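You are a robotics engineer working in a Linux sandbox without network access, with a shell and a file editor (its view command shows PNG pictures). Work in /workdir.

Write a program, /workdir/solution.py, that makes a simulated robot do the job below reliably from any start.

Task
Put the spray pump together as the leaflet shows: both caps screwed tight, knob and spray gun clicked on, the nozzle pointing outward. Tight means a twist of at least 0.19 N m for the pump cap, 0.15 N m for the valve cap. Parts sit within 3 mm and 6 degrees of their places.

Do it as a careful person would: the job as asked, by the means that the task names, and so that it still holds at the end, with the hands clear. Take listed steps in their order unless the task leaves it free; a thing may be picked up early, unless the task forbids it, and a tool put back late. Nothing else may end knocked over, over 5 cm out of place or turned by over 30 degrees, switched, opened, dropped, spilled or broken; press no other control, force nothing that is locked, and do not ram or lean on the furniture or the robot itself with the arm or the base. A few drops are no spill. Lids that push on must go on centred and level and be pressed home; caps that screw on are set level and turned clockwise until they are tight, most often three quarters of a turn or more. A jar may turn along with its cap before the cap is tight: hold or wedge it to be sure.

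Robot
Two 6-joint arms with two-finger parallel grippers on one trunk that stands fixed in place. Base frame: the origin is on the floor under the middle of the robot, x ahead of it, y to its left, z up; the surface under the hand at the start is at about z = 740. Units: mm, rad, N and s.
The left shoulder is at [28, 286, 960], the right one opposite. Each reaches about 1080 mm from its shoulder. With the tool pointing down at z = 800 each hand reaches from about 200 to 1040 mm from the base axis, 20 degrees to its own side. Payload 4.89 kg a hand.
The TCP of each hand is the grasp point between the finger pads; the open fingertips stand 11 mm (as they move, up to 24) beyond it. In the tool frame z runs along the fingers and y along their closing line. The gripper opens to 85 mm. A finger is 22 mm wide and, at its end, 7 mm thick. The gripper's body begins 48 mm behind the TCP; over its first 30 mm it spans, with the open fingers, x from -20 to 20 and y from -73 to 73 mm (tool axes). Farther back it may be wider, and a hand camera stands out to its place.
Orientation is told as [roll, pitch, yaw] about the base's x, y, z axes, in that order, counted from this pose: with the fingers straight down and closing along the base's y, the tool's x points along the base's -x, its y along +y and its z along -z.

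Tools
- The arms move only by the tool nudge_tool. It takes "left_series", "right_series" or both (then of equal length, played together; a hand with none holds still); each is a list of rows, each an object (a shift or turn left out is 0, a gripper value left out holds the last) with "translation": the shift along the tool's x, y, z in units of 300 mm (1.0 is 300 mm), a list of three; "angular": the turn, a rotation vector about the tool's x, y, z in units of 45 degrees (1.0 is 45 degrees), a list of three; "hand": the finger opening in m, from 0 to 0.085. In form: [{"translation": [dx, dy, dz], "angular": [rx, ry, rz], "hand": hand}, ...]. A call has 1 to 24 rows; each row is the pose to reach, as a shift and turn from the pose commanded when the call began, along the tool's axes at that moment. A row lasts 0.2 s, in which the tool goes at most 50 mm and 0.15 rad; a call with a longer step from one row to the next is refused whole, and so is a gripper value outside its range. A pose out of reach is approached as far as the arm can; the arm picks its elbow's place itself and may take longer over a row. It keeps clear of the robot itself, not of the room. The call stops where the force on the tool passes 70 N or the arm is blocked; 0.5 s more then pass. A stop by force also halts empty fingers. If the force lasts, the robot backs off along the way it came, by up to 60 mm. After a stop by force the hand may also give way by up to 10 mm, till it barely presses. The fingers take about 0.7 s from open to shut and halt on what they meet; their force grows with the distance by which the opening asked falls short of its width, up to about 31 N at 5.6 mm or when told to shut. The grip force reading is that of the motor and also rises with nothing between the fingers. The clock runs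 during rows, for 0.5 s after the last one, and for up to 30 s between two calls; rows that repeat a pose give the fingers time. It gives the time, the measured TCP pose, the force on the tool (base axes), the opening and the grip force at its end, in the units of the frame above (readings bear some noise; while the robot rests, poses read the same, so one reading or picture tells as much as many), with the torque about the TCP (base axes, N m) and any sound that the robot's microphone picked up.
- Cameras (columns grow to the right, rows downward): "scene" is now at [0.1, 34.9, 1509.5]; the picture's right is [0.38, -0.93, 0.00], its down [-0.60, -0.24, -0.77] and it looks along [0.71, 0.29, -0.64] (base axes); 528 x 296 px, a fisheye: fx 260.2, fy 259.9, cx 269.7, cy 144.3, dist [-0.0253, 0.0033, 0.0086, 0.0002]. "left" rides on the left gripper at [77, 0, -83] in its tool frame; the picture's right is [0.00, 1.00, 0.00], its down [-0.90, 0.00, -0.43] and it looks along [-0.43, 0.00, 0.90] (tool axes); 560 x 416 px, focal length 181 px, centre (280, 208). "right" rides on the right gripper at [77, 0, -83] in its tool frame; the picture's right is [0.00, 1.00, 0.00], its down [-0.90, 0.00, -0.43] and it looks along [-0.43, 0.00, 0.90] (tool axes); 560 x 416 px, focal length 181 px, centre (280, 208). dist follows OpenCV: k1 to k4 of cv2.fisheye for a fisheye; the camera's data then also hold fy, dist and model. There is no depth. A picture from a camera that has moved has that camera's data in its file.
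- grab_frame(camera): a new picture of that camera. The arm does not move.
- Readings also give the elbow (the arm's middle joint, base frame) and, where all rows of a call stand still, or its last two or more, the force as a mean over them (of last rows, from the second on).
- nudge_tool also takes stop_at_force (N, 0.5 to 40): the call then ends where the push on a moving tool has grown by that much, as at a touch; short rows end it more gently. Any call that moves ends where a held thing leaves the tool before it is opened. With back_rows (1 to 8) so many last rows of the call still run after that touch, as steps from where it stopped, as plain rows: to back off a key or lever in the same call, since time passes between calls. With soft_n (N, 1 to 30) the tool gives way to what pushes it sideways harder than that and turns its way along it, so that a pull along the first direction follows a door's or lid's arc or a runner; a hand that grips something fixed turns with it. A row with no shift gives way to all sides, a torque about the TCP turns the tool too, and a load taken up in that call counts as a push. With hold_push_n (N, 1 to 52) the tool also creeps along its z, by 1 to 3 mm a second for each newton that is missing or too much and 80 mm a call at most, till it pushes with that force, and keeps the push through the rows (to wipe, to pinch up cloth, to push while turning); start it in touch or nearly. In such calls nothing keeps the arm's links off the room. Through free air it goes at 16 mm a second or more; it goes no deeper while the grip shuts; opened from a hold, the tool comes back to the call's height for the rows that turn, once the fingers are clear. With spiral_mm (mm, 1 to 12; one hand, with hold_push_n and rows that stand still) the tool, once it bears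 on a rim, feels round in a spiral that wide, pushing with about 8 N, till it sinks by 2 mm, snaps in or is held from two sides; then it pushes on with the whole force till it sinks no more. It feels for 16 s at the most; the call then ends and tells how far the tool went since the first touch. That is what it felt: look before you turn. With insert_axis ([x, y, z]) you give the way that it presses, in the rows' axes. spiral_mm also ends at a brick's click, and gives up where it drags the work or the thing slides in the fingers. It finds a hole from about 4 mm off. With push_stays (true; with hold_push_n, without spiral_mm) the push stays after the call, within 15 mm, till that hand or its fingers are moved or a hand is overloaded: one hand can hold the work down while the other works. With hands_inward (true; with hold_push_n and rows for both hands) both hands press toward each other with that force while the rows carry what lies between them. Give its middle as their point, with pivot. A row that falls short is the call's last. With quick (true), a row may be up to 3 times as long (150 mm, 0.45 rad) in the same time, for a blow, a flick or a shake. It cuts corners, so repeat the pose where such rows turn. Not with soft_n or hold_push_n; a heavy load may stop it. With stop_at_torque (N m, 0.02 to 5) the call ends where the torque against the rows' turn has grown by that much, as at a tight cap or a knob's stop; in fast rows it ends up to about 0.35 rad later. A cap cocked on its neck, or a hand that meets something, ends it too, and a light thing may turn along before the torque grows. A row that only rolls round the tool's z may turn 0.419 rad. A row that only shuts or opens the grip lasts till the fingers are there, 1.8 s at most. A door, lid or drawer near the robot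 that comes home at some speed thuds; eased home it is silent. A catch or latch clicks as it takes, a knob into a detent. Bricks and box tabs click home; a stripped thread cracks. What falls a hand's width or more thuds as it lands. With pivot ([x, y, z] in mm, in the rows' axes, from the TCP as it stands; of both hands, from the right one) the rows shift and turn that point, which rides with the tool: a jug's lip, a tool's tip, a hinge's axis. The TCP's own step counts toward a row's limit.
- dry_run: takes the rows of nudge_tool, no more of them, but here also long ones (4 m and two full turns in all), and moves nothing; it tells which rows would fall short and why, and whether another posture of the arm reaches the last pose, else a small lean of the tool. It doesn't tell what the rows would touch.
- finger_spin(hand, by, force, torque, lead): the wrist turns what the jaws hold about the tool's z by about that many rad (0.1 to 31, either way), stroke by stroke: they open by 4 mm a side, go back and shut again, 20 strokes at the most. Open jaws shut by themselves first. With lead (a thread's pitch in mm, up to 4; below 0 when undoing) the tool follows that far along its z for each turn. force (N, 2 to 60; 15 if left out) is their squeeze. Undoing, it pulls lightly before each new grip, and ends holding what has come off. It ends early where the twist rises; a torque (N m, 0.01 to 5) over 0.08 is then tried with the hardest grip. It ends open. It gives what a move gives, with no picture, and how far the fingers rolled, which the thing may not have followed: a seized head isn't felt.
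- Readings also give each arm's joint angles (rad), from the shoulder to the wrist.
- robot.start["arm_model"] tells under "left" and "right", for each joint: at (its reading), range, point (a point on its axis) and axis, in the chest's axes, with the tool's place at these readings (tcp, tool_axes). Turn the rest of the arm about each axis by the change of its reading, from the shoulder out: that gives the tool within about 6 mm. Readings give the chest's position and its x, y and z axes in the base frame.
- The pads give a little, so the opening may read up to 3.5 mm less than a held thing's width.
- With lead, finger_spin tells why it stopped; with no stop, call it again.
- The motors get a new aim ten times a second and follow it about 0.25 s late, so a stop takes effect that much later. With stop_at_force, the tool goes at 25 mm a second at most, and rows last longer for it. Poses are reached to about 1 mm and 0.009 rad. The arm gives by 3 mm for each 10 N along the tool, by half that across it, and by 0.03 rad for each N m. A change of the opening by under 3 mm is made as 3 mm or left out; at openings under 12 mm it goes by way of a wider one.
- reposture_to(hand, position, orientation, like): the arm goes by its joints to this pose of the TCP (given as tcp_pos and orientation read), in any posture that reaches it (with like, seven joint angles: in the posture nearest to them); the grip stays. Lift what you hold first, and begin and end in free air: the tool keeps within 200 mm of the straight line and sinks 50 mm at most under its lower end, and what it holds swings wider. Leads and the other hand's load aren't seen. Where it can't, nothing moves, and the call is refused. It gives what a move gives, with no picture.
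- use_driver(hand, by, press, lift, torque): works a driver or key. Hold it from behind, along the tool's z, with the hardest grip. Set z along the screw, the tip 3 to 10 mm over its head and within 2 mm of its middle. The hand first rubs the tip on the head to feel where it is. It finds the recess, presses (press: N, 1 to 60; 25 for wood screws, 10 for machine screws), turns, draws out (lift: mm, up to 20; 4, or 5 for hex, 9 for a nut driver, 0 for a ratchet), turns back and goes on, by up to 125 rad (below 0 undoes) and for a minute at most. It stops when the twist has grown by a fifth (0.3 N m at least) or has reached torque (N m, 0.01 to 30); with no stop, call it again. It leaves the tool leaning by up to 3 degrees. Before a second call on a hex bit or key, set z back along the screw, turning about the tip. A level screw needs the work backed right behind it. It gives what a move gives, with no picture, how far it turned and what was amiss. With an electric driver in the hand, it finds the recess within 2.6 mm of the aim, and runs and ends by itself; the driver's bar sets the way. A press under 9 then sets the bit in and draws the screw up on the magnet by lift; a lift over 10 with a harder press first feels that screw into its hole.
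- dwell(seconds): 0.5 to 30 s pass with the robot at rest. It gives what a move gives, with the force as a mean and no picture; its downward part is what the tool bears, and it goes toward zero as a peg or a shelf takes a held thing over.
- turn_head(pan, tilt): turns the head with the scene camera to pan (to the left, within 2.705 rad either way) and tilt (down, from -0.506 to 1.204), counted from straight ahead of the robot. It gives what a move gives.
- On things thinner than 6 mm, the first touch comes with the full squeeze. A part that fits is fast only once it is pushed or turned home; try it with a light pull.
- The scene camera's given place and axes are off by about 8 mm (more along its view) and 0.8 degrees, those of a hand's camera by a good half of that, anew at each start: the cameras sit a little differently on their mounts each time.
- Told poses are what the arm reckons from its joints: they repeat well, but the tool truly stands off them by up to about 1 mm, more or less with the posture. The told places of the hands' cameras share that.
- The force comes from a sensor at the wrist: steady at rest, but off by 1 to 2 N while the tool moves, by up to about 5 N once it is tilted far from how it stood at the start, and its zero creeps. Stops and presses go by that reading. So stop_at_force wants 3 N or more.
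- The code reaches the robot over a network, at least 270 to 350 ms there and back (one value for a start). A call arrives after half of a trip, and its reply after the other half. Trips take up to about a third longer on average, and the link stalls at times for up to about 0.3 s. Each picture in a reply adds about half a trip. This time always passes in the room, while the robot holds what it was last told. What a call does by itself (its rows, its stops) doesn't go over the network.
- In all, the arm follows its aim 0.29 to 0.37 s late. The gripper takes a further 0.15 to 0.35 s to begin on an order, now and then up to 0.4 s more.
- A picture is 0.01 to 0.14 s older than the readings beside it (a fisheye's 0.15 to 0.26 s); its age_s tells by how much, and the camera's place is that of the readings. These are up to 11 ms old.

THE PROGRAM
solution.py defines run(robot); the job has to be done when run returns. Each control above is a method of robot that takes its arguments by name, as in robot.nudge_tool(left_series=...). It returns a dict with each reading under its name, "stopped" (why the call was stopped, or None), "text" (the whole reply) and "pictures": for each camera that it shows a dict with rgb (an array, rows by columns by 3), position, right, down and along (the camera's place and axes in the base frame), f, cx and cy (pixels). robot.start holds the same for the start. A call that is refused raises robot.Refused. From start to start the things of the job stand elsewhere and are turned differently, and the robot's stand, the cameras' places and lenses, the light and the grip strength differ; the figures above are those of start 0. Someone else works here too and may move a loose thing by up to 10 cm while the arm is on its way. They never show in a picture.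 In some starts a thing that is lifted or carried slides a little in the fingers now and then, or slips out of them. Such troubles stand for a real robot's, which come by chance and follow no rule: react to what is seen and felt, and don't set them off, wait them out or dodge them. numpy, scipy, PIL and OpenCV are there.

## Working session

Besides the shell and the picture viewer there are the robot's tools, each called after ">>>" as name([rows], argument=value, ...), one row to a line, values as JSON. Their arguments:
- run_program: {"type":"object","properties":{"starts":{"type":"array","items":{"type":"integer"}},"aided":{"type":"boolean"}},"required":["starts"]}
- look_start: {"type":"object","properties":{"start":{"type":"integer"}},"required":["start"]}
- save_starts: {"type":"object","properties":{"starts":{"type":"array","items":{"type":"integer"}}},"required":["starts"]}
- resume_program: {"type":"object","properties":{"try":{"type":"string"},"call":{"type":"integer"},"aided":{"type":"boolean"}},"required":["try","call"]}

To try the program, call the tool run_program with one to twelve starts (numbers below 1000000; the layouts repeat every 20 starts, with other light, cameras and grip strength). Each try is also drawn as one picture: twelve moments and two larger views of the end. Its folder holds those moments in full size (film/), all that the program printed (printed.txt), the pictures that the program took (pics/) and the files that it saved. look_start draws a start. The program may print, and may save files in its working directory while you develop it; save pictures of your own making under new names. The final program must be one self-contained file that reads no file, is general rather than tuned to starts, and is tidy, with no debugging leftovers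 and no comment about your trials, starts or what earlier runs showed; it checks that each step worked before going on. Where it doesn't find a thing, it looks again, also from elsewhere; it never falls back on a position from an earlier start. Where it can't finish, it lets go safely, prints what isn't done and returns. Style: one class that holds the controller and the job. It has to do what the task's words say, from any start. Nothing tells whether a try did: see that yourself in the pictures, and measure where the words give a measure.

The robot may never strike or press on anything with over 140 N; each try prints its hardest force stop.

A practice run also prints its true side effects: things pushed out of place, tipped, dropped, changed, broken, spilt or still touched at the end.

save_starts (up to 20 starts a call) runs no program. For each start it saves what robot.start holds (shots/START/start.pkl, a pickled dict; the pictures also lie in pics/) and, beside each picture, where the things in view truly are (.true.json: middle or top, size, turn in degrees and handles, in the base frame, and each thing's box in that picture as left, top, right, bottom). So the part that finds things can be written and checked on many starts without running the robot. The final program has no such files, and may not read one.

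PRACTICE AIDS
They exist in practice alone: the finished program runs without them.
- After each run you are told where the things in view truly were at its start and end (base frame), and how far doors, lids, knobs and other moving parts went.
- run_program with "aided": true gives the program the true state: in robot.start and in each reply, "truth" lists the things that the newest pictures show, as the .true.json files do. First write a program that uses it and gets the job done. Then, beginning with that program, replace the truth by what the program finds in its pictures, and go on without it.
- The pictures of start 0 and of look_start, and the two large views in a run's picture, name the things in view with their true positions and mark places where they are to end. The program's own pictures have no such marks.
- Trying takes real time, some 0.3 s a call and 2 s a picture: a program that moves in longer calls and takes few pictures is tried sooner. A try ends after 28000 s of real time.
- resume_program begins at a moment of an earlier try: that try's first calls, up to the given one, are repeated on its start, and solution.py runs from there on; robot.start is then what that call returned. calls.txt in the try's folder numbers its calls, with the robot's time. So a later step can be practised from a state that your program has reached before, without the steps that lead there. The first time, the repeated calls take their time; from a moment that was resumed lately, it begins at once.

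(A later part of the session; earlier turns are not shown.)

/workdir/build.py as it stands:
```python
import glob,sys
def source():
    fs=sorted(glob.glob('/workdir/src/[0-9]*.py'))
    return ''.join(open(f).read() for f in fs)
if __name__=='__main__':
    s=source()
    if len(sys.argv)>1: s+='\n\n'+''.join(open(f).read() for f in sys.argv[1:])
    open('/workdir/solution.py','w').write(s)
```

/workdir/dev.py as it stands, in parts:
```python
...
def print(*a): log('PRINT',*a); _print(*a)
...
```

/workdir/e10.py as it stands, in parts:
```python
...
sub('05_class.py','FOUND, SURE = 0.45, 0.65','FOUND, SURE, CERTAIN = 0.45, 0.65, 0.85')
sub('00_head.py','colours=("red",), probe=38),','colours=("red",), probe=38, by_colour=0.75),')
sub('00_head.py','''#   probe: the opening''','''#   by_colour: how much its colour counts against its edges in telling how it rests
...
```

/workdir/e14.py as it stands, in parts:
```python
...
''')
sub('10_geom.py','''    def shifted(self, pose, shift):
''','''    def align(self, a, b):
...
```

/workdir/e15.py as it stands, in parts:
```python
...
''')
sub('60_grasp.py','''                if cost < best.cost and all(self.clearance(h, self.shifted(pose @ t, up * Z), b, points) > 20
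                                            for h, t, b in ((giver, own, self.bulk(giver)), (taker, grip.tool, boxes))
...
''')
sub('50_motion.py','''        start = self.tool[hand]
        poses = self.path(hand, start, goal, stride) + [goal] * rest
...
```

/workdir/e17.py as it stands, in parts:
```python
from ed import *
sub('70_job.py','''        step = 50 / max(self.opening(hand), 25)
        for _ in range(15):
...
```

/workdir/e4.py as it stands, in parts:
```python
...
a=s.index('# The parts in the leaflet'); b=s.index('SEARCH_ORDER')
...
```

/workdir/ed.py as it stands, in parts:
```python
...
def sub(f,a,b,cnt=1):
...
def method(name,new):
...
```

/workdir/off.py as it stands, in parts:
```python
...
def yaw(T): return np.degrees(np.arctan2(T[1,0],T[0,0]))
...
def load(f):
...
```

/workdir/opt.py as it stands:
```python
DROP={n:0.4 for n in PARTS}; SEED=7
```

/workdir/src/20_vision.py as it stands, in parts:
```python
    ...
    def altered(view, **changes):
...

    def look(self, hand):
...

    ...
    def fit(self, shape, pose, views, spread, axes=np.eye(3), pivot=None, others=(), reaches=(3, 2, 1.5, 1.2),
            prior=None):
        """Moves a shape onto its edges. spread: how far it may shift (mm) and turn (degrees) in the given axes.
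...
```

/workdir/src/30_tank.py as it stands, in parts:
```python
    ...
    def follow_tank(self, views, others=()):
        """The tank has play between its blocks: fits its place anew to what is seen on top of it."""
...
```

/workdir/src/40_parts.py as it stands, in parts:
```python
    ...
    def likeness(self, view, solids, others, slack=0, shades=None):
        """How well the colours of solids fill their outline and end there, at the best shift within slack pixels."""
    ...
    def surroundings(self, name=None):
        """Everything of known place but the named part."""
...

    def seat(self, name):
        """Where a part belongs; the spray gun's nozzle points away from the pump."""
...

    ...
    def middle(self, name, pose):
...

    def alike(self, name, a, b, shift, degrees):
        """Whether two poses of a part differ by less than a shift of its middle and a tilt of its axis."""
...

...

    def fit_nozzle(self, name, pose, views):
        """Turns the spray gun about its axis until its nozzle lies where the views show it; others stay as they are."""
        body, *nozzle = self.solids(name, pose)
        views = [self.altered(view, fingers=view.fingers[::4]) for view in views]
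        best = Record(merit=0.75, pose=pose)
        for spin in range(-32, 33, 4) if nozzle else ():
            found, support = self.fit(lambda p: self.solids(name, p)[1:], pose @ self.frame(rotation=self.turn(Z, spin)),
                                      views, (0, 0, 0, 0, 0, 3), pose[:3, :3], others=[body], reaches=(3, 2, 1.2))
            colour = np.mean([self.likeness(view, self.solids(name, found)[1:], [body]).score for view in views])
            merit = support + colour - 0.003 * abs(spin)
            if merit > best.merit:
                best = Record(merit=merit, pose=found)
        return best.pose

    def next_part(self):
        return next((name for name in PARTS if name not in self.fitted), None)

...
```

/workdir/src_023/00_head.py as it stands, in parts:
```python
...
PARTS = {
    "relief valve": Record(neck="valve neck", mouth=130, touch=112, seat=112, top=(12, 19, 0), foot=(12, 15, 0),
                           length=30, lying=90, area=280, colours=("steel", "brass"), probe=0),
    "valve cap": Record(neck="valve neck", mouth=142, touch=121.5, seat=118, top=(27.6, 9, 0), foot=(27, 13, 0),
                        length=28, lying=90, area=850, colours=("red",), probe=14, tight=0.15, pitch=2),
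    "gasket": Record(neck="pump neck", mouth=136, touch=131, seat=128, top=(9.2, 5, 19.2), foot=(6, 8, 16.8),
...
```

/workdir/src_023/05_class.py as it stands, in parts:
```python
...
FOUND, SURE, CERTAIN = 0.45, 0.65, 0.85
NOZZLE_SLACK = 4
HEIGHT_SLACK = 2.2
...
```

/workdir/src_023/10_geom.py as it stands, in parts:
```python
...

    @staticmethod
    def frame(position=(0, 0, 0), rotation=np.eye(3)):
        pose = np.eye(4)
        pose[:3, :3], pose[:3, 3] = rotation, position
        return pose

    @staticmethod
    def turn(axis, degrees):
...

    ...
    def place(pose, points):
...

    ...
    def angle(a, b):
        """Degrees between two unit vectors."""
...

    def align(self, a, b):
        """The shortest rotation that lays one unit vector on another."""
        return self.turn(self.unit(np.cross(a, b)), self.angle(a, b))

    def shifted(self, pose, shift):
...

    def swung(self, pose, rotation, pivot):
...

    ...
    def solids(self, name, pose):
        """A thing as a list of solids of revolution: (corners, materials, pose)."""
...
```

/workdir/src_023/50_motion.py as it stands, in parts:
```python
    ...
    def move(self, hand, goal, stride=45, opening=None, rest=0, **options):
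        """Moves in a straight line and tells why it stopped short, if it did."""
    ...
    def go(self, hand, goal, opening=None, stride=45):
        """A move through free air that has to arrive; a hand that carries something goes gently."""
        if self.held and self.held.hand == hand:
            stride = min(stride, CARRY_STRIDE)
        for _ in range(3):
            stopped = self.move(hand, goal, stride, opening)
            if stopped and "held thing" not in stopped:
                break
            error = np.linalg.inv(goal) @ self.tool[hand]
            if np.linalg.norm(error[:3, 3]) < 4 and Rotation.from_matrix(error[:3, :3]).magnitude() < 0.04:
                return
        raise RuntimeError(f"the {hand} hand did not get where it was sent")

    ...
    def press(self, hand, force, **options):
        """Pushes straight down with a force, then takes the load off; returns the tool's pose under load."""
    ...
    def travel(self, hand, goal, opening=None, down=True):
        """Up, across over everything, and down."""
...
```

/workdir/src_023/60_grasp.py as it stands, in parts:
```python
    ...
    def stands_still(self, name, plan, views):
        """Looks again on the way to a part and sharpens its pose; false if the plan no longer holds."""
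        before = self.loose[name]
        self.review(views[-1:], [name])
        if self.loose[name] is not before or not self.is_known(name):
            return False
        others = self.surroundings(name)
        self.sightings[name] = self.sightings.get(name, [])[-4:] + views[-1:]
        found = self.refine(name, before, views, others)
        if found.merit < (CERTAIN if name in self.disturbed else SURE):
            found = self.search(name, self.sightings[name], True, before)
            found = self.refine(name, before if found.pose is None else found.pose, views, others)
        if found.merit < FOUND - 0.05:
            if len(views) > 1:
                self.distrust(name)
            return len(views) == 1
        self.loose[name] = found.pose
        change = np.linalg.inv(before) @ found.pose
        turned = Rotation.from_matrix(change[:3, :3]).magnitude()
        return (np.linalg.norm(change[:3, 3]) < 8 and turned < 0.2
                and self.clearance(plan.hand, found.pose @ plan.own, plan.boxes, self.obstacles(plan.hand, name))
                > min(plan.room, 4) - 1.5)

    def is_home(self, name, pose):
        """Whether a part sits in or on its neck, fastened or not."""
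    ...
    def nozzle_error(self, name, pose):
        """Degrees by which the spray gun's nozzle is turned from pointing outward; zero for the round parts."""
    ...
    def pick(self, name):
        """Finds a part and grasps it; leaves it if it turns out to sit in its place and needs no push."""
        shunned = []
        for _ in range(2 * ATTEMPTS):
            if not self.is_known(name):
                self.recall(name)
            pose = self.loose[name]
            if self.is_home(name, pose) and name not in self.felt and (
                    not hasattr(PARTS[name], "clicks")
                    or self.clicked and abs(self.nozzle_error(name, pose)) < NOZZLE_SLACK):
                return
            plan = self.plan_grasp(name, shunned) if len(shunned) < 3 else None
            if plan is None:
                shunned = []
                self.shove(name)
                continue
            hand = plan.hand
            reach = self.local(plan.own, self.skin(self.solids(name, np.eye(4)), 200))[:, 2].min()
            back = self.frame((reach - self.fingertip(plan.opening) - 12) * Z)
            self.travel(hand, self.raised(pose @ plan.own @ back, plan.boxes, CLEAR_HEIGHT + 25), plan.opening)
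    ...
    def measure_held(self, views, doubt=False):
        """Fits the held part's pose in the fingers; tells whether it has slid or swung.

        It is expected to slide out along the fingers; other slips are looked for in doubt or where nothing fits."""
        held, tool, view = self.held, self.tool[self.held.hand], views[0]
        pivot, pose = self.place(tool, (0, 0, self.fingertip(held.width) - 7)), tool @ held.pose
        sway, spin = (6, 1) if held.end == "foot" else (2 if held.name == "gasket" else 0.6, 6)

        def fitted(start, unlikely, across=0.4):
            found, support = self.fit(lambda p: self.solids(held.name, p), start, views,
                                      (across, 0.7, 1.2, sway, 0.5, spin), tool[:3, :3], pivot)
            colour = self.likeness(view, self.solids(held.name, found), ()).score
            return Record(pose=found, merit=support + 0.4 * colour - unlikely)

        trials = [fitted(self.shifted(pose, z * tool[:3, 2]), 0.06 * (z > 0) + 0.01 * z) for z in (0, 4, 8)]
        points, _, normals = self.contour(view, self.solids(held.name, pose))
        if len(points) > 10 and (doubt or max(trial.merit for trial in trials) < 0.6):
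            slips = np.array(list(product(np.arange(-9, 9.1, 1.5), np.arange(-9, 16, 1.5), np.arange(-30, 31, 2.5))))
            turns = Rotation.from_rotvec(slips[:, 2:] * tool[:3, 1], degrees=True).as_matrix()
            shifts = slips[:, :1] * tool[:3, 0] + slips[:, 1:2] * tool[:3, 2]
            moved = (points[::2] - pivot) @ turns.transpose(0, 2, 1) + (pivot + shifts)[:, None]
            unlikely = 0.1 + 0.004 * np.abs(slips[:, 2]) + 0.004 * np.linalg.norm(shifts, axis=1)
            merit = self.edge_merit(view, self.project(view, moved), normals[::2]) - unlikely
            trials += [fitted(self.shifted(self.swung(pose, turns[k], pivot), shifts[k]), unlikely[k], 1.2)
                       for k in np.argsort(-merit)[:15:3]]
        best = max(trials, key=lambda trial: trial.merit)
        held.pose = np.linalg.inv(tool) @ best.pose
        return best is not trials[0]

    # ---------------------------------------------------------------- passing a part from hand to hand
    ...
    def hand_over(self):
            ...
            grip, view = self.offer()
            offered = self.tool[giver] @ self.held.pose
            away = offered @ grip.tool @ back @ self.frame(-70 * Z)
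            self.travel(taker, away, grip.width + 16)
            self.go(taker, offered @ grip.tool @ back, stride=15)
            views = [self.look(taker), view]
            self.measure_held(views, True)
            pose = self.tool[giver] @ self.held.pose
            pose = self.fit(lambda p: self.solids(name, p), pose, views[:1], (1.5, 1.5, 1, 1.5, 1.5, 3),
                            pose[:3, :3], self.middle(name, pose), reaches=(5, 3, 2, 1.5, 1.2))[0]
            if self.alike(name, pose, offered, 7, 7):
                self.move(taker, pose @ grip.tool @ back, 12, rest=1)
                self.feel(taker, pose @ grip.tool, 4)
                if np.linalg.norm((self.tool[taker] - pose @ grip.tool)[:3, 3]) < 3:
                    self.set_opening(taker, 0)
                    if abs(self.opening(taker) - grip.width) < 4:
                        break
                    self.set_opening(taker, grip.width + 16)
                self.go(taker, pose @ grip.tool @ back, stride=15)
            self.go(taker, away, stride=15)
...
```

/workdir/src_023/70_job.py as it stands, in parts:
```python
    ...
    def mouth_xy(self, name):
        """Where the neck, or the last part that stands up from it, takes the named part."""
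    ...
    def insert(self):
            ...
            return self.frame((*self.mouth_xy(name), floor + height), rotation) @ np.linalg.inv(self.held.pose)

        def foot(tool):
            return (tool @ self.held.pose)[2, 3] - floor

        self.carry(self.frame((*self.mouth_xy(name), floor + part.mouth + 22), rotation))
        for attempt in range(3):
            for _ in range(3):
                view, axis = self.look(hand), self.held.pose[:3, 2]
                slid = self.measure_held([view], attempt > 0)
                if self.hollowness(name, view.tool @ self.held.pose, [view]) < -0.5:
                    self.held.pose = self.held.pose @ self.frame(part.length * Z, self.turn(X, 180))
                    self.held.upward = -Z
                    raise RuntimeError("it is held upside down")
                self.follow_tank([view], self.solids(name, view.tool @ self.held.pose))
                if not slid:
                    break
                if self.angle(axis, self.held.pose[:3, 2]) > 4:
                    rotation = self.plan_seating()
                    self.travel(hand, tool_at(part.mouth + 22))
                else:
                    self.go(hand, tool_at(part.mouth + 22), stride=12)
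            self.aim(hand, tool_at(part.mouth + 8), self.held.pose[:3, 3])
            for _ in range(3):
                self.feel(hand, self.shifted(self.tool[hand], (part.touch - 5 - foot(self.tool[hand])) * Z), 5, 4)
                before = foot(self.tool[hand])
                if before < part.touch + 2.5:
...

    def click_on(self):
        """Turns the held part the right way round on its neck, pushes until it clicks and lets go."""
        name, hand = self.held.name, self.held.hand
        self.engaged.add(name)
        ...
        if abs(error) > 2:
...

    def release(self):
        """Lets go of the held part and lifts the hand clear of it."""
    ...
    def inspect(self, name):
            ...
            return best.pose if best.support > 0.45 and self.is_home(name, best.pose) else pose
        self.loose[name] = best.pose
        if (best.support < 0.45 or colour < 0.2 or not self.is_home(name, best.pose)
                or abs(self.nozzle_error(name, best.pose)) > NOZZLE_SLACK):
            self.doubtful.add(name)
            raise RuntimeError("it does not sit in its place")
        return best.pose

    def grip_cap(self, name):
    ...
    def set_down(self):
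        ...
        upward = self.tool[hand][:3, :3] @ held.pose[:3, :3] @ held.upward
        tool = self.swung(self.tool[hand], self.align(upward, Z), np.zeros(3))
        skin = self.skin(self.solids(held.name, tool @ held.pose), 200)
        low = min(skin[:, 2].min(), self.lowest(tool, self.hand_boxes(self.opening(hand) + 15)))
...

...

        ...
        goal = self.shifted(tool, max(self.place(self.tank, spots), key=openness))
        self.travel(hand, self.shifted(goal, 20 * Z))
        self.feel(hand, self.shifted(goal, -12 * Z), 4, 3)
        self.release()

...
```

```bash
cd /workdir && cat > e19.py <<'EOF'
from ed import *
sub('10_geom.py','''    def align(self, a, b):''','''    @staticmethod
    def twist(a, b):
        """Degrees by which one pose is turned from another."""
        return float(np.degrees(Rotation.from_matrix(a[:3, :3].T @ b[:3, :3]).magnitude()))

    def align(self, a, b):''')
sub('10_geom.py','def twist(a, b)','def askew(a, b)')
sub('50_motion.py','''            error = np.linalg.inv(goal) @ self.tool[hand]
            if np.linalg.norm(error[:3, 3]) < 4 and Rotation.from_matrix(error[:3, :3]).magnitude() < 0.04:
''','''            if np.linalg.norm((self.tool[hand] - goal)[:3, 3]) < 4 and self.askew(self.tool[hand], goal) < 2.3:
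''')
sub('60_grasp.py','''        change = np.linalg.inv(before) @ found.pose
        turned = Rotation.from_matrix(change[:3, :3]).magnitude()
        return (np.linalg.norm(change[:3, 3]) < 8 and turned < 0.2
''','''        return (np.linalg.norm((found.pose - before)[:3, 3]) < 8 and self.askew(before, found.pose) < 11.5
''')
method('fit_nozzle','''
    def fit_nozzle(self, name, pose, views):
        """Turns the spray gun about its axis until its nozzle lies where the views show it."""
        body, *nozzle = self.solids(name, pose)
        views = [self.altered(view, fingers=view.fingers[::4]) for view in views]
        best = Record(merit=CERTAIN, pose=pose)
        for spin in range(-32, 33, 4) if nozzle else ():
            start = pose @ self.frame(rotation=self.turn(Z, spin))
            found, support = self.fit(lambda p: self.solids(name, p)[1:], start, views, (0, 0, 0, 0, 0, 3),
                                      pose[:3, :3], others=[body], reaches=(3, 2, 1.2))
            colour = max(self.likeness(view, self.solids(name, found)[1:], [body]).score for view in views)
            merit = support + colour - 0.003 * abs(spin)
            if merit > best.merit:
                best = Record(merit=merit, pose=found)
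        return best.pose
''')
sub('60_grasp.py','''        held.pose = np.linalg.inv(tool) @ best.pose
        return best is not trials[0]
''','''        pose = self.fit_nozzle(held.name, best.pose, views) if held.end == "top" else best.pose
        held.pose = np.linalg.inv(tool) @ pose
        return best is not trials[0] or self.askew(pose, best.pose) > 4
''')
sub('60_grasp.py','''            if self.is_home(name, pose) and name not in self.felt and (
                    not hasattr(PARTS[name], "clicks")
                    or self.clicked and abs(self.nozzle_error(name, pose)) < NOZZLE_SLACK):
                return
''','''            needs_push = hasattr(PARTS[name], "clicks") and not self.clicked
            if self.is_home(name, pose) and name not in self.felt and not needs_push:
                return
''')
sub('60_grasp.py','''            pose = self.fit(lambda p: self.solids(name, p), pose, views[:1], (1.5, 1.5, 1, 1.5, 1.5, 3),
                            pose[:3, :3], self.middle(name, pose), reaches=(5, 3, 2, 1.5, 1.2))[0]
            if self.alike(name, pose, offered, 7, 7):
''','''            pose, support = self.fit(lambda p: self.solids(name, p), pose, views[:1], (1.5, 1.5, 1, 1.5, 1.5, 3),
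                                     pose[:3, :3], self.middle(name, pose), reaches=(5, 3, 2, 1.5, 1.2))
            if support + self.likeness(views[0], self.solids(name, pose), ()).score < FOUND:
                self.go(taker, away, stride=15)
                raise RuntimeError("it has swung round in the fingers")
            if self.alike(name, pose, offered, 7, 7):
''')
sub('70_job.py','''                view, axis = self.look(hand), self.held.pose[:3, 2]
''','''                view, expected = self.look(hand), self.held.pose
''')
sub('70_job.py','''                if self.angle(axis, self.held.pose[:3, 2]) > 4:
''','''                if self.askew(expected, self.held.pose) > 4:
''')
method('click_on','''
    def point_nozzle(self):
        """Turns the held spray gun on its neck until its nozzle is seen to point outward."""
        name, hand = self.held.name, self.held.hand
        for _ in range(3):
            view = self.look(hand)
            pose = self.fit_nozzle(name, view.tool @ self.held.pose, [view])
            self.held.pose, error = np.linalg.inv(view.tool) @ pose, self.nozzle_error(name, pose)
            if abs(error) < 2 or self.clicked:
                return
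            self.move(hand, self.swung(self.tool[hand], self.turn(Z, -error), pose[:3, 3]), stop_at_torque=0.3)

    def click_on(self):
        """Pushes the held part onto its neck until it clicks, and lets go."""
        name, hand = self.held.name, self.held.hand
        self.engaged.add(name)
        if name == "spray gun":
            self.point_nozzle()
        for force in (22, 32, 42):
            if not self.clicked:
                self.press(hand, force)
            if not self.clicked and (self.tool[hand] @ self.held.pose - self.seat(name))[2, 3] < -15:
                self.engaged.discard(name)
                raise RuntimeError("it met no neck")
        self.release()
        if not self.clicked:
            raise RuntimeError("it did not click")
''')
sub('70_job.py','''        self.loose[name] = best.pose
        if (best.support < 0.45 or colour < 0.2 or not self.is_home(name, best.pose)
                or abs(self.nozzle_error(name, best.pose)) > NOZZLE_SLACK):
            self.doubtful.add(name)
            raise RuntimeError("it does not sit in its place")
        return best.pose
''','''        pose = self.loose[name] = self.fit_nozzle(name, best.pose, views)
        if best.support < 0.45 or colour < 0.2 or not self.is_home(name, pose):
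            self.doubtful.add(name)
            raise RuntimeError("it does not sit in its place")
        if abs(self.nozzle_error(name, pose)) > NOZZLE_SLACK:
            raise RuntimeError("its nozzle points askew")
        return pose
''')
sub('00_head.py','NOZZLE_SLACK = 4','NOZZLE_SLACK = 5')
sub('70_job.py','''        tool = self.swung(self.tool[hand], self.align(upward, Z), np.zeros(3))
''','''        if self.angle(upward, -self.tool[hand][:3, 2]) > 40:
            upward = -self.tool[hand][:3, 2]
        tool = self.swung(self.tool[hand], self.align(upward, Z), np.zeros(3))
''')
sub('70_job.py','''        self.travel(hand, self.shifted(goal, 20 * Z))
''','''        self.travel(hand, self.shifted(goal, 45 * Z))
''')
EOF
python3 e19.py; python3 t20.py 2>&1 | cut -c1-1500
```

```text
valve cap [(0.75, 0.96, 0), (0.82, 0.9, 1), (0.89, 0.96, 2)]
barrel [(0.59, 0.59, 1), (0.74, 0.62, 1), (0.79, 0.69, 1)]
piston [(0.63, 0.76, 1), (0.72, 0.76, -1), (0.72, 0.81, 4)]
spray gun [(0.17, -0.1, 34), (0.19, -0.18, 22), (0.22, -0.04, 28), (0.56, 0.41, -1), (0.62, 0.74, -1), (0.62, 0.83, -1), (0.63, 0.68, 1), (0.64, 0.72, 2), (0.67, 0.72, -1), (0.67, 0.72, 2), (0.67, 0.75, -1), (0.68, 0.74, 1), (0.68, 0.83, -1), (0.69, 0.68, 1), (0.69, 0.72, 1), (0.7, 0.75, -1), (0.7, 0.82, -1), (0.71, 0.66, -1), (0.71, 0.7, 1), (0.71, 0.73, -1), (0.71, 0.73, 2), (0.71, 0.76, -1), (0.72, 0.75, -1), (0.72, 0.85, -1), (0.73, 0.71, -1), (0.73, 0.71, 1), (0.73, 0.72, -1), (0.73, 0.72, 2), (0.73, 0.77, 2), (0.73, 0.78, 1), (0.74, 0.71, -1), (0.74, 0.74, -1), (0.74, 0.75, -1), (0.74, 0.76, -1), (0.74, 0.76, 1), (0.74, 0.77, 1), (0.75, 0.73, -1), (0.75, 0.74, 2), (0.75, 0.76, -1), (0.76, 0.74, 2), (0.77, 0.84, -1), (0.78, 0.73, -1), (0.78, 0.74, 1), (0.78, 0.75, -1), (0.79, 0.68, 0), (0.79, 0.72, 1),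 (0.79, 0.74, -1), (0.79, 0.85, 1), (0.8, 0.63, -1), (0.8, 0.69, 0), (0.8, 0.85, -1), (0.81, 0.76, 1)]
suction tube [(0.76, 0.79, -1), (0.76, 0.8, 2), (0.81, 0.79, 4), (0.81, 0.84, 2)]
pump cap [(0.72, 0.62, 1)]
knob [(0.73, 0.85, 1), (0.74, 0.96, 2), (0.74, 0.97, 1), (0.77, 0.84, 1), (0.86, 0.96, 2), (0.94, 0.94, 2), (0.97, 0.95, 3)]Traceback (most recent call last):
  File "/workdir/e19.py", line 106, in <module>
    sub('00_head.py','NOZZLE_SLACK = 4','NOZZLE_SLACK = 5')
    ~~~^^^^^^^^^^^^^^^^^^^^^^^^^^^^^^^^^^^^^^^^^^^^^^^^^^^^
  File "/workdir/ed.py", line 5, in sub
    assert s.count(a)>=1,(f,a[:60])
           ^^^^^^^^^^^^^
AssertionError: ('/workdir/src/00_head.py', 'NOZZLE_SLACK = 4')
```

```bash
cd /workdir && grep -n "NOZZLE_SLACK" src/*.py; tail -c 300 src/00_head.py; cat > e19b.py <<'EOF'
from ed import *
import glob
f=[g for g in glob.glob('/workdir/src/0*.py') if 'NOZZLE_SLACK = 4' in open(g).read()][0]
sub(f,'NOZZLE_SLACK = 4','NOZZLE_SLACK = 5')
sub('70_job.py','''        tool = self.swung(self.tool[hand], self.align(upward, Z), np.zeros(3))
''','''        if self.angle(upward, -self.tool[hand][:3, 2]) > 40:
            upward = -self.tool[hand][:3, 2]
        tool = self.swung(self.tool[hand], self.align(upward, Z), np.zeros(3))
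''')
sub('70_job.py','''        self.travel(hand, self.shifted(goal, 20 * Z))
''','''        self.travel(hand, self.shifted(goal, 45 * Z))
''')
EOF
python3 e19b.py; cat > t23.py <<'EOF'
from off import *
from multiprocessing import Pool
def one(d):
    fs=sorted(glob.glob(d+'/*_inspect.pkl'))[-2:]
    L=[load(f) for f in fs]; j=L[-1][0]; views=[v for _,v in L]
    if j.next_part()!='spray gun': return
    n='spray gun'; T=views[-1].T.get(n); j.follow_tank(views,j.solids(n,j.seat(n))); pose=j.seat(n); others=j.surroundings(n); best=Record(support=-1)
    for rise,spin in product((0,4,8,13),(0,-12,12)):
        start=j.frame((*j.mouth_xy(n),pose[2,3]+rise),j.turn(Z,spin)@pose[:3,:3])
        found,support=j.fit(lambda p:j.solids(n,p),start,views,(0.8,0.8,2,0.7,0.7,8),pivot=j.place(start,61*Z),others=others)
        if support>best.support+0.01: best=Record(support=support,pose=found)
    p=j.fit_nozzle(n,best.pose,views)
    return '%s %.1f > %.1f true %s err %.1f'%(d[5:],yaw(best.pose),yaw(p),T and T['yaw'],j.nozzle_error(n,p))
if __name__=='__main__':
    for r in Pool(2).map(one,sorted(glob.glob('runs/016_*')+glob.glob('runs/02[34]_*'))): print(r)
EOF
python3 t23.py
```

```text
src/05_class.py:4:NOZZLE_SLACK = 4
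src/70_job.py:187:        if abs(self.nozzle_error(name, pose)) > NOZZLE_SLACK:
lief valve")

# Where the left hand looks from, in the tank's frame, round by round; the right hand mirrors it.
SURVEY_SPOTS = ([(-45, 110), (-35, 320), (100, 300), (115, 50)], [(-100, 20), (-100, 230), (30, 440), (125, 180)],
                [(20, 30), (20, 200), (-90, 400), (130, 400), (130, 0)])
None
016_start22 -90.9 > -90.9 true -91.0 err 0.1
016_start24 -91.5 > -91.1 true -92.0 err -0.7
016_start25 -91.4 > -91.5 true -92.0 err -0.6
None
016_start29 -91.4 > -91.5 true -92.0 err -0.7
023_start112 -93.5 > -93.7 true None err -0.2
023_start113 -91.8 > -91.8 true None err -0.5
023_start114 -90.2 > -89.7 true None err 0.2
023_start115 -91.4 > -91.4 true None err -1.6
023_start116 -92.3 > -92.3 true None err -0.7
023_start117 -87.4 > -91.4 true None err -0.7
023_start118 -90.7 > -90.7 true None err 0.7
023_start119 -91.2 > -90.9 true None err 1.4
023_start123 -92.3 > -92.3 true None err -0.2
023_start127 -87.6 > -91.1 true None err -2.5
023_start138 -91.2 > -91.3 true None err 0.7
023_start139 -86.7 > -91.4 true None err -1.6
024_start200 -90.6 > -90.5 true -91.0 err -0.0
024_start201 -90.2 > -90.2 true -90.0 err 0.3
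024_start202 -89.7 > -89.7 true -90.0 err 0.8
024_start203 -92.9 > -92.9 true -93.0 err -0.9
024_start205 -91.3 > -91.3 true -91.0 err 1.1
024_start207 -81.2 > -81.3 true -82.0 err 9.0
024_start209 -94.5 > -94.2 true -94.0 err -1.7
024_start212 -88.4 > -91.5 true -93.0 err 2.6
024_start214 -89.9 > -90.2 true -90.0 err -0.2
024_start216 -90.7 > -90.7 true -91.0 err -0.1
024_start218 -90.4 > -90.4 true -91.0 err 0.4
024_start219 -91.4 > -91.1 true -92.0 err 0.4
```

```bash
cd /workdir && ls runs/024_start212 | grep -v pkl; cat > t24.py <<'EOF'
from off import *
for d in sorted(glob.glob('runs/016_*')+glob.glob('runs/024_*')):
    out=[]
    for f in sorted(glob.glob(d+'/*_insert.pkl'))[-3:]+sorted(glob.glob(d+'/*_inspect.pkl'))[-1:]:
        v,st,T=pickle.load(open(f,'rb'))
        if 'pump tank' in T: out.append('%.1f/%s'%(yaw(st['tank']),T['pump tank']['yaw']))
    print(d,out,T.get('spray gun',{}).get('yaw'))
print(T['pump tank'])
EOF
python3 t24.py
```

```text
calls.txt
film
film.png
log.txt
pics
printed.txt
solution.py
runs/016_start21 ['-0.0/-90.0', '-0.5/-91.0', '-2.4/-93.0', '-0.5/-93.0'] -66.0
runs/016_start22 ['-1.8/-93.0', '-1.5/-93.0', '-1.1/-92.0', '-0.8/-92.0'] -91.0
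runs/016_start24 ['-1.5/-93.0', '-1.4/-93.0', '-0.5/-92.0', '-0.6/-91.0'] -92.0
runs/016_start25 ['-1.5/-93.0', '-1.5/-93.0', '-1.3/-93.0', '-1.3/-92.0'] -92.0
runs/016_start28 ['0.0/-90.0', '0.1/-90.0', '-0.2/-92.0'] 12.0
runs/016_start29 ['-2.1/-93.0', '-1.7/-93.0', '-1.7/-93.0', '-1.7/-93.0'] -92.0
runs/024_start200 ['-1.3/-93.0', '-1.5/-93.0', '-0.8/-93.0', '-0.9/-92.0'] -91.0
runs/024_start201 ['-1.4/-93.0', '-1.5/-93.0', '-0.8/-92.0', '-0.9/-92.0'] -90.0
runs/024_start202 ['-1.4/-93.0', '-0.7/-92.0', '-0.7/-92.0', '-0.7/-92.0'] -90.0
runs/024_start203 ['-2.3/-93.0', '-1.8/-93.0', '-1.7/-93.0', '-2.2/-92.0'] -93.0
runs/024_start205 ['-2.0/-93.0', '-2.5/-93.0', '-2.0/-92.0', '-2.6/-92.0'] -91.0
runs/024_start207 ['-1.6/-93.0', '-1.5/-93.0', '-1.4/-93.0', '-0.2/-92.0'] -82.0
runs/024_start209 ['-2.3/-93.0', '-2.2/-93.0', '-2.2/-93.0', '-2.7/-93.0'] -94.0
runs/024_start212 ['-1.7/-93.0', '-2.4/-93.0', '-3.1/-92.0', '-3.1/-92.0'] -93.0
runs/024_start214 ['-1.7/-93.0', '-1.8/-93.0', '-1.4/-93.0', '-1.2/-91.0'] -90.0
runs/024_start216 ['-1.3/-92.0', '-1.5/-92.0', '-1.0/-92.0', '-1.0/-92.0'] -91.0
runs/024_start218 ['-1.4/-93.0', '-1.3/-93.0', '-1.1/-93.0', '-1.1/-93.0'] -91.0
runs/024_start219 ['-1.7/-93.0', '-1.6/-93.0', '-1.7/-93.0', '-1.7/-92.0'] -92.0
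{'name': 'pump tank', 'centre': [585.0, -81.0, 820.0], 'size': [192.0, 104.0, 136.0], 'yaw': -92.0, 'tilt': 0, 'foot_top_z': [752.0, 888.0]}
```

```bash
cd /workdir && echo 'DROP={n:0.25 for n in PARTS}; DROP["spray gun"]=0.6; TOSS={n:0.2 for n in PARTS}; FLIP={n:0.25 for n in PARTS}; SEED=11' > opt.py && python3 build.py dev.py opt.py && python3 lint.py x
```

```text
unused: set()
```

>>> run_program(starts=[207,200,224,226,228,230,231,233,235,237], aided=true)

```text
start 207: the program ran to its end; ended at 1471 s after 546 calls; force stops 0; side effects: none; picture: runs/025_start207/film.png
truly, at the start (base frame, mm): neck gasket middle [735.0, 110.0, 758.0], turned 16.0 degrees; pump barrel middle [595.0, 508.0, 806.0], turned -5.0 degrees; pump piston middle [695.0, 410.0, 819.0], turned -90.0 degrees; suction tube middle [695.0, -80.0, 820.0], turned -90.0 degrees; relief valve middle [592.0, -125.0, 767.0], turned 166.0 degrees; pump cap middle [483.0, 473.0, 772.0], turned 102.0 degrees; pump knob middle [592.0, -177.0, 769.0], turned 150.0 degrees; spray gun middle [766.0, -156.0, 764.0], turned -63.0 degrees; valve cap middle [680.0, -39.0, 766.0], turned 2.0 degrees; pump tank middle [635.0, 120.0, 820.0], turned -90.0 degrees; spray pump board middle [615.0, 120.0, 776.0], turned -90.0 degrees
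truly, at the end (base frame, mm): pump piston middle [635.0, 120.0, 867.0], turned -117.0 degrees; pump cap middle [635.0, 120.0, 888.0], turned 41.0 degrees; pump knob middle [635.0, 120.0, 938.0], turned 141.0 degrees; spray gun middle [633.0, 36.0, 899.0], turned -92.0 degrees; valve cap middle [637.0, 186.0, 884.0], turned -26.0 degrees
relief valve: it slipped out of the fingers
valve cap: it slipped out of the fingers
gasket: tossed
barrel: tossed
barrel: tossed
piston: it slipped out of the fingers
knob: it slipped out of the fingers
suction tube: it slipped out of the fingers
The spray pump is put together.

start 200: the program ran to its end; ended at 1251 s after 475 calls; force stops 0; side effects: none; picture: runs/025_start200/film.png
truly, at the start (base frame, mm): neck gasket middle [530.0, 279.0, 758.0], turned 153.0 degrees; pump barrel middle [628.0, 155.0, 806.0], turned 177.0 degrees; pump piston middle [745.0, 310.0, 819.0], turned -90.0 degrees; suction tube middle [745.0, -180.0, 820.0], turned -90.0 degrees; relief valve middle [721.0, -226.0, 767.0], turned -7.0 degrees; pump cap middle [792.0, 94.0, 772.0], turned 125.0 degrees; pump knob middle [580.0, -336.0, 769.0], turned 14.0 degrees; spray gun middle [568.0, -184.0, 764.0], turned 166.0 degrees; valve cap middle [561.0, -62.0, 766.0], turned 5.0 degrees; pump tank middle [685.0, 20.0, 820.0], turned -90.0 degrees; spray pump board middle [665.0, 20.0, 776.0], turned -90.0 degrees; teal card box right side middle [523.0, 122.0, 636.0], turned to 0.0 degrees (shut 90.0, open 0.0)
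truly, at the end (base frame, mm): pump piston middle [685.0, 19.0, 867.0], turned -111.0 degrees; pump cap middle [684.0, 20.0, 888.0], turned -138.0 degrees; pump knob middle [685.0, 19.0, 938.0], turned 41.0 degrees; spray gun middle [682.0, -64.0, 899.0], turned -91.0 degrees; valve cap middle [687.0, 86.0, 884.0], turned -64.0 degrees
truly, parts that move: teal card box right side turns from 90 (shut) to 0 (open) degrees: 0 at the start, 0 to 0 on the way, 0 at the end
valve cap: it slipped out of the fingers
piston: it slipped out of the fingers
suction tube: it slipped out of the fingers
suction tube: it slipped out of the fingers
The spray pump is put together.

start 224: the program ran to its end; ended at 924 s after 268 calls; force stops 8, the hardest at 159 N; side effects: none; picture: runs/025_start224/film.png
truly, at the start (base frame, mm): neck gasket middle [546.0, 415.0, 758.0], turned -10.0 degrees; pump barrel middle [351.0, 347.0, 806.0], turned 99.0 degrees; pump piston middle [545.0, 360.0, 819.0], turned -90.0 degrees; suction tube middle [545.0, -130.0, 820.0], turned -90.0 degrees; relief valve middle [377.0, -160.0, 767.0], turned 122.0 degrees; pump cap middle [382.0, 437.0, 772.0], turned -10.0 degrees; pump knob middle [384.0, -218.0, 769.0], turned 95.0 degrees; spray gun middle [447.0, -269.0, 764.0], turned -105.0 degrees; valve cap middle [617.0, -241.0, 766.0], turned -73.0 degrees; pump tank middle [485.0, 70.0, 820.0], turned -90.0 degrees; spray pump leaflet middle [798.0, 142.0, 873.0], turned -95.0 degrees; spray pump board middle [465.0, 70.0, 776.0], turned -90.0 degrees
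truly, at the end (base frame, mm): neck gasket middle [592.0, 401.0, 758.0], turned 4.0 degrees; pump barrel middle [423.0, 285.0, 806.0], turned 115.0 degrees; pump piston middle [607.0, 348.0, 819.0], turned -74.0 degrees; suction tube middle [733.0, -126.0, 820.0], turned 12.0 degrees; relief valve middle [463.0, -250.0, 746.0], turned -130.0 degrees; pump cap middle [429.0, 379.0, 772.0], turned 6.0 degrees; pump knob middle [600.0, -254.0, 769.0], turned 105.0 degrees; spray gun middle [677.0, -278.0, 764.0], turned -90.0 degrees; valve cap middle [854.0, -214.0, 754.0], turned -75.0 degrees
relief valve: the right hand did not get where it was sent
relief valve: the right hand did not get where it was sent
relief valve: the right hand did not get where it was sent
relief valve: the right hand did not get where it was sent
relief valve: the right hand did not get where it was sent
relief valve: the right hand did not get where it was sent
relief valve: there is no room to grasp it
relief valve: it was not found
Not done: relief valve, valve cap, gasket, barrel, piston, pump cap, knob, suction tube, spray gun

start 226: the program ran to its end; ended at 1469 s after 548 calls; force stops 0; side effects: none; picture: runs/025_start226/film.png
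truly, at the start (base frame, mm): neck gasket middle [469.0, 275.0, 758.0], turned 117.0 degrees; pump barrel middle [508.0, 80.0, 806.0], turned 70.0 degrees; pump piston middle [695.0, 360.0, 819.0], turned -90.0 degrees; suction tube middle [695.0, -130.0, 820.0], turned -90.0 degrees; relief valve middle [753.0, -250.0, 767.0], turned 120.0 degrees; pump cap middle [472.0, 183.0, 772.0], turned 27.0 degrees; pump knob middle [520.0, -222.0, 769.0], turned -34.0 degrees; spray gun middle [671.0, -267.0, 764.0], turned 74.0 degrees; valve cap middle [494.0, -25.0, 766.0], turned -81.0 degrees; pump tank middle [635.0, 70.0, 820.0], turned -90.0 degrees; spray pump board middle [615.0, 70.0, 776.0], turned -90.0 degrees; spray pump leaflet middle [892.0, 163.0, 873.0], turned -91.0 degrees
truly, at the end (base frame, mm): pump piston middle [635.0, 69.0, 867.0], turned -122.0 degrees; pump cap middle [635.0, 69.0, 888.0], turned 4.0 degrees; pump knob middle [635.0, 69.0, 938.0], turned -16.0 degrees; spray gun middle [632.0, -15.0, 899.0], turned -91.0 degrees; valve cap middle [638.0, 135.0, 884.0], turned 82.0 degrees
relief valve: it is not in its place
valve cap: tossed
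valve cap: it slipped out of the fingers
piston: it slipped out of the fingers
pump cap: it slipped out of the fingers
suction tube: it slipped out of the fingers
The spray pump is put together.

start 228: the program ran to its end; ended at 2191 s after 730 calls; force stops 0; side effects: none; picture: runs/025_start228/film.png
truly, at the start (base frame, mm): neck gasket middle [612.0, 296.0, 758.0], turned -16.0 degrees; pump barrel middle [766.0, 63.0, 806.0], turned -44.0 degrees; pump piston middle [695.0, 310.0, 819.0], turned -90.0 degrees; suction tube middle [695.0, -180.0, 820.0], turned -90.0 degrees; relief valve middle [721.0, -274.0, 767.0], turned 111.0 degrees; pump cap middle [639.0, 202.0, 772.0], turned -132.0 degrees; pump knob middle [529.0, -254.0, 769.0], turned 142.0 degrees; spray gun middle [627.0, -247.0, 764.0], turned 12.0 degrees; valve cap middle [519.0, -164.0, 766.0], turned 66.0 degrees; pump tank middle [635.0, 20.0, 820.0], turned -90.0 degrees; spray pump board middle [615.0, 20.0, 776.0], turned -90.0 degrees
truly, at the end (base frame, mm): pump piston middle [635.0, 19.0, 867.0], turned -113.0 degrees; pump cap middle [635.0, 19.0, 888.0], turned 82.0 degrees; pump knob middle [635.0, 19.0, 938.0], turned 171.0 degrees; spray gun middle [632.0, -65.0, 899.0], turned -90.0 degrees; valve cap middle [637.0, 85.0, 884.0], turned 60.0 degrees
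relief valve: it slipped out of the fingers
gasket: it slipped out of the fingers
gasket: it was not found
gasket: tossed
barrel: tossed
barrel: tossed
barrel: it slipped out of the fingers
piston: it slipped out of the fingers
pump cap: tossed
pump cap: it slipped out of the fingers
The spray pump is put together.

start 230: the program ran to its end; ended at 1084 s after 426 calls; force stops 0; side effects: none; picture: runs/025_start230/film.png
truly, at the start (base frame, mm): neck gasket middle [365.0, 81.0, 758.0], turned -109.0 degrees; pump barrel middle [605.0, 99.0, 806.0], turned -42.0 degrees; pump piston middle [545.0, 360.0, 819.0], turned -90.0 degrees; suction tube middle [545.0, -130.0, 820.0], turned -90.0 degrees; relief valve middle [469.0, -293.0, 767.0], turned 22.0 degrees; pump cap middle [351.0, 201.0, 772.0], turned -91.0 degrees; pump knob middle [425.0, -204.0, 769.0], turned 78.0 degrees; spray gun middle [557.0, -265.0, 764.0], turned 95.0 degrees; valve cap middle [600.0, -34.0, 766.0], turned 8.0 degrees; pump tank middle [485.0, 70.0, 820.0], turned -90.0 degrees; spray pump leaflet middle [797.0, -7.0, 873.0], turned -88.0 degrees; spray pump board middle [465.0, 70.0, 776.0], turned -90.0 degrees
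truly, at the end (base frame, mm): pump piston middle [485.0, 70.0, 867.0], turned -103.0 degrees; pump cap middle [485.0, 70.0, 888.0], turned -111.0 degrees; pump knob middle [485.0, 70.0, 938.0], turned 94.0 degrees; spray gun middle [483.0, -15.0, 899.0], turned -90.0 degrees; valve cap middle [488.0, 135.0, 884.0], turned 13.0 degrees
relief valve: it slipped out of the fingers
gasket: the left hand did not get where it was sent
piston: it slipped out of the fingers
The spray pump is put together.

start 231: the program ran to its end; ended at 1598 s after 597 calls; force stops 0; side effects: none; picture: runs/025_start231/film.png
truly, at the start (base frame, mm): neck gasket middle [432.0, 136.0, 758.0], turned 115.0 degrees; pump barrel middle [630.0, 457.0, 806.0], turned -165.0 degrees; pump piston middle [645.0, 360.0, 819.0], turned -90.0 degrees; suction tube middle [645.0, -130.0, 820.0], turned -90.0 degrees; relief valve middle [556.0, -244.0, 767.0], turned 88.0 degrees; pump cap middle [451.0, 310.0, 772.0], turned -86.0 degrees; pump knob middle [587.0, -169.0, 769.0], turned -141.0 degrees; spray gun middle [663.0, -179.0, 764.0], turned 16.0 degrees; valve cap middle [488.0, -27.0, 766.0], turned 134.0 degrees; pump tank middle [585.0, 70.0, 820.0], turned -90.0 degrees; spray pump board middle [565.0, 70.0, 776.0], turned -90.0 degrees; spray pump leaflet middle [900.0, 95.0, 873.0], turned -106.0 degrees
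truly, at the end (base frame, mm): pump piston middle [585.0, 68.0, 867.0], turned -154.0 degrees; pump cap middle [585.0, 69.0, 888.0], turned 66.0 degrees; pump knob middle [585.0, 68.0, 938.0], turned -91.0 degrees; spray gun middle [583.0, -16.0, 899.0], turned -91.0 degrees; valve cap middle [587.0, 135.0, 884.0], turned 139.0 degrees
valve cap: it slipped out of the fingers
gasket: tossed
barrel: tossed
barrel: tossed
barrel: it slipped out of the fingers
piston: tossed
pump cap: tossed
pump cap: tossed
pump cap: the left hand did not get where it was sent
suction tube: it slipped out of the fingers
The spray pump is put together.

start 233: the program ran to its end; ended at 1036 s after 399 calls; force stops 0; side effects: none; picture: runs/025_start233/film.png
truly, at the start (base frame, mm): neck gasket middle [654.0, 231.0, 758.0], turned -3.0 degrees; pump barrel middle [363.0, 271.0, 806.0], turned 103.0 degrees; pump piston middle [595.0, 360.0, 819.0], turned -90.0 degrees; suction tube middle [595.0, -130.0, 820.0], turned -90.0 degrees; relief valve middle [644.0, -208.0, 767.0], turned -156.0 degrees; pump cap middle [391.0, 150.0, 772.0], turned 138.0 degrees; pump knob middle [493.0, -242.0, 769.0], turned 132.0 degrees; spray gun middle [499.0, -159.0, 764.0], turned -131.0 degrees; valve cap middle [446.0, -67.0, 766.0], turned -3.0 degrees; pump tank middle [535.0, 70.0, 820.0], turned -90.0 degrees; spray pump leaflet middle [828.0, -35.0, 873.0], turned -81.0 degrees; spray pump board middle [515.0, 70.0, 776.0], turned -90.0 degrees
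truly, at the end (base frame, mm): pump piston middle [533.0, 68.0, 867.0], turned -130.0 degrees; pump cap middle [534.0, 69.0, 888.0], turned 118.0 degrees; pump knob middle [533.0, 68.0, 938.0], turned 173.0 degrees; spray gun middle [533.0, -15.0, 899.0], turned -91.0 degrees; valve cap middle [534.0, 135.0, 884.0], turned -8.0 degrees
piston: it slipped out of the fingers
spray gun: it slipped out of the fingers
The spray pump is put together.

start 235: the program ran to its end; ended at 1764 s after 664 calls; force stops 0; side effects: none; picture: runs/025_start235/film.png
truly, at the start (base frame, mm): neck gasket middle [705.0, 291.0, 758.0], turned -112.0 degrees; pump barrel middle [707.0, 489.0, 806.0], turned 169.0 degrees; pump piston middle [745.0, 410.0, 819.0], turned -90.0 degrees; suction tube middle [745.0, -80.0, 820.0], turned -90.0 degrees; relief valve middle [787.0, -134.0, 767.0], turned -105.0 degrees; pump cap middle [792.0, 274.0, 772.0], turned 119.0 degrees; pump knob middle [688.0, -221.0, 769.0], turned -20.0 degrees; spray gun middle [687.0, -157.0, 764.0], turned 16.0 degrees; valve cap middle [551.0, -152.0, 766.0], turned -153.0 degrees; pump tank middle [685.0, 120.0, 820.0], turned -90.0 degrees; spray pump board middle [665.0, 120.0, 776.0], turned -90.0 degrees
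truly, at the end (base frame, mm): pump piston middle [685.0, 119.0, 867.0], turned -168.0 degrees; pump cap middle [685.0, 119.0, 888.0], turned 87.0 degrees; pump knob middle [685.0, 119.0, 938.0], turned -69.0 degrees; spray gun middle [681.0, 35.0, 899.0], turned -92.0 degrees; valve cap middle [688.0, 185.0, 884.0], turned 170.0 degrees
truly, parts that move: teal card box right side turns from 90 (shut) to 0 (open) degrees: 0 at the start, 0 to 0 on the way, 0 at the end
relief valve: tossed
relief valve: tossed
valve cap: it slipped out of the fingers
barrel: it slipped out of the fingers
piston: tossed
knob: tossed
knob: it slipped out of the fingers
spray gun: tossed
spray gun: it slipped out of the fingers
The spray pump is put together.

start 237: the program ran to its end; ended at 1404 s after 516 calls; force stops 0; side effects: none; picture: runs/025_start237/film.png
truly, at the start (base frame, mm): neck gasket middle [632.0, 74.0, 758.0], turned 89.0 degrees; pump barrel middle [652.0, 388.0, 806.0], turned 92.0 degrees; pump piston middle [595.0, 410.0, 819.0], turned -90.0 degrees; suction tube middle [595.0, -80.0, 820.0], turned -90.0 degrees; relief valve middle [593.0, -191.0, 767.0], turned 79.0 degrees; pump cap middle [406.0, 113.0, 772.0], turned 30.0 degrees; pump knob middle [511.0, -201.0, 769.0], turned -50.0 degrees; spray gun middle [535.0, -108.0, 764.0], turned 69.0 degrees; valve cap middle [403.0, -157.0, 766.0], turned -42.0 degrees; pump tank middle [535.0, 120.0, 820.0], turned -90.0 degrees; spray pump board middle [515.0, 120.0, 776.0], turned -90.0 degrees; spray pump leaflet middle [819.0, 194.0, 873.0], turned -82.0 degrees
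truly, at the end (base frame, mm): pump piston middle [535.0, 119.0, 867.0], turned -119.0 degrees; pump cap middle [535.0, 119.0, 888.0], turned 19.0 degrees; pump knob middle [535.0, 119.0, 938.0], turned -31.0 degrees; spray gun middle [532.0, 35.0, 899.0], turned -91.0 degrees; valve cap middle [537.0, 185.0, 884.0], turned 151.0 degrees
valve cap: tossed
valve cap: tossed
valve cap: it slipped out of the fingers
valve cap: there is no room to grasp it
valve cap: there is no room to grasp it
valve cap: there is no room to grasp it
barrel: it slipped out of the fingers
spray gun: it slipped out of the fingers
The spray pump is put together.
```

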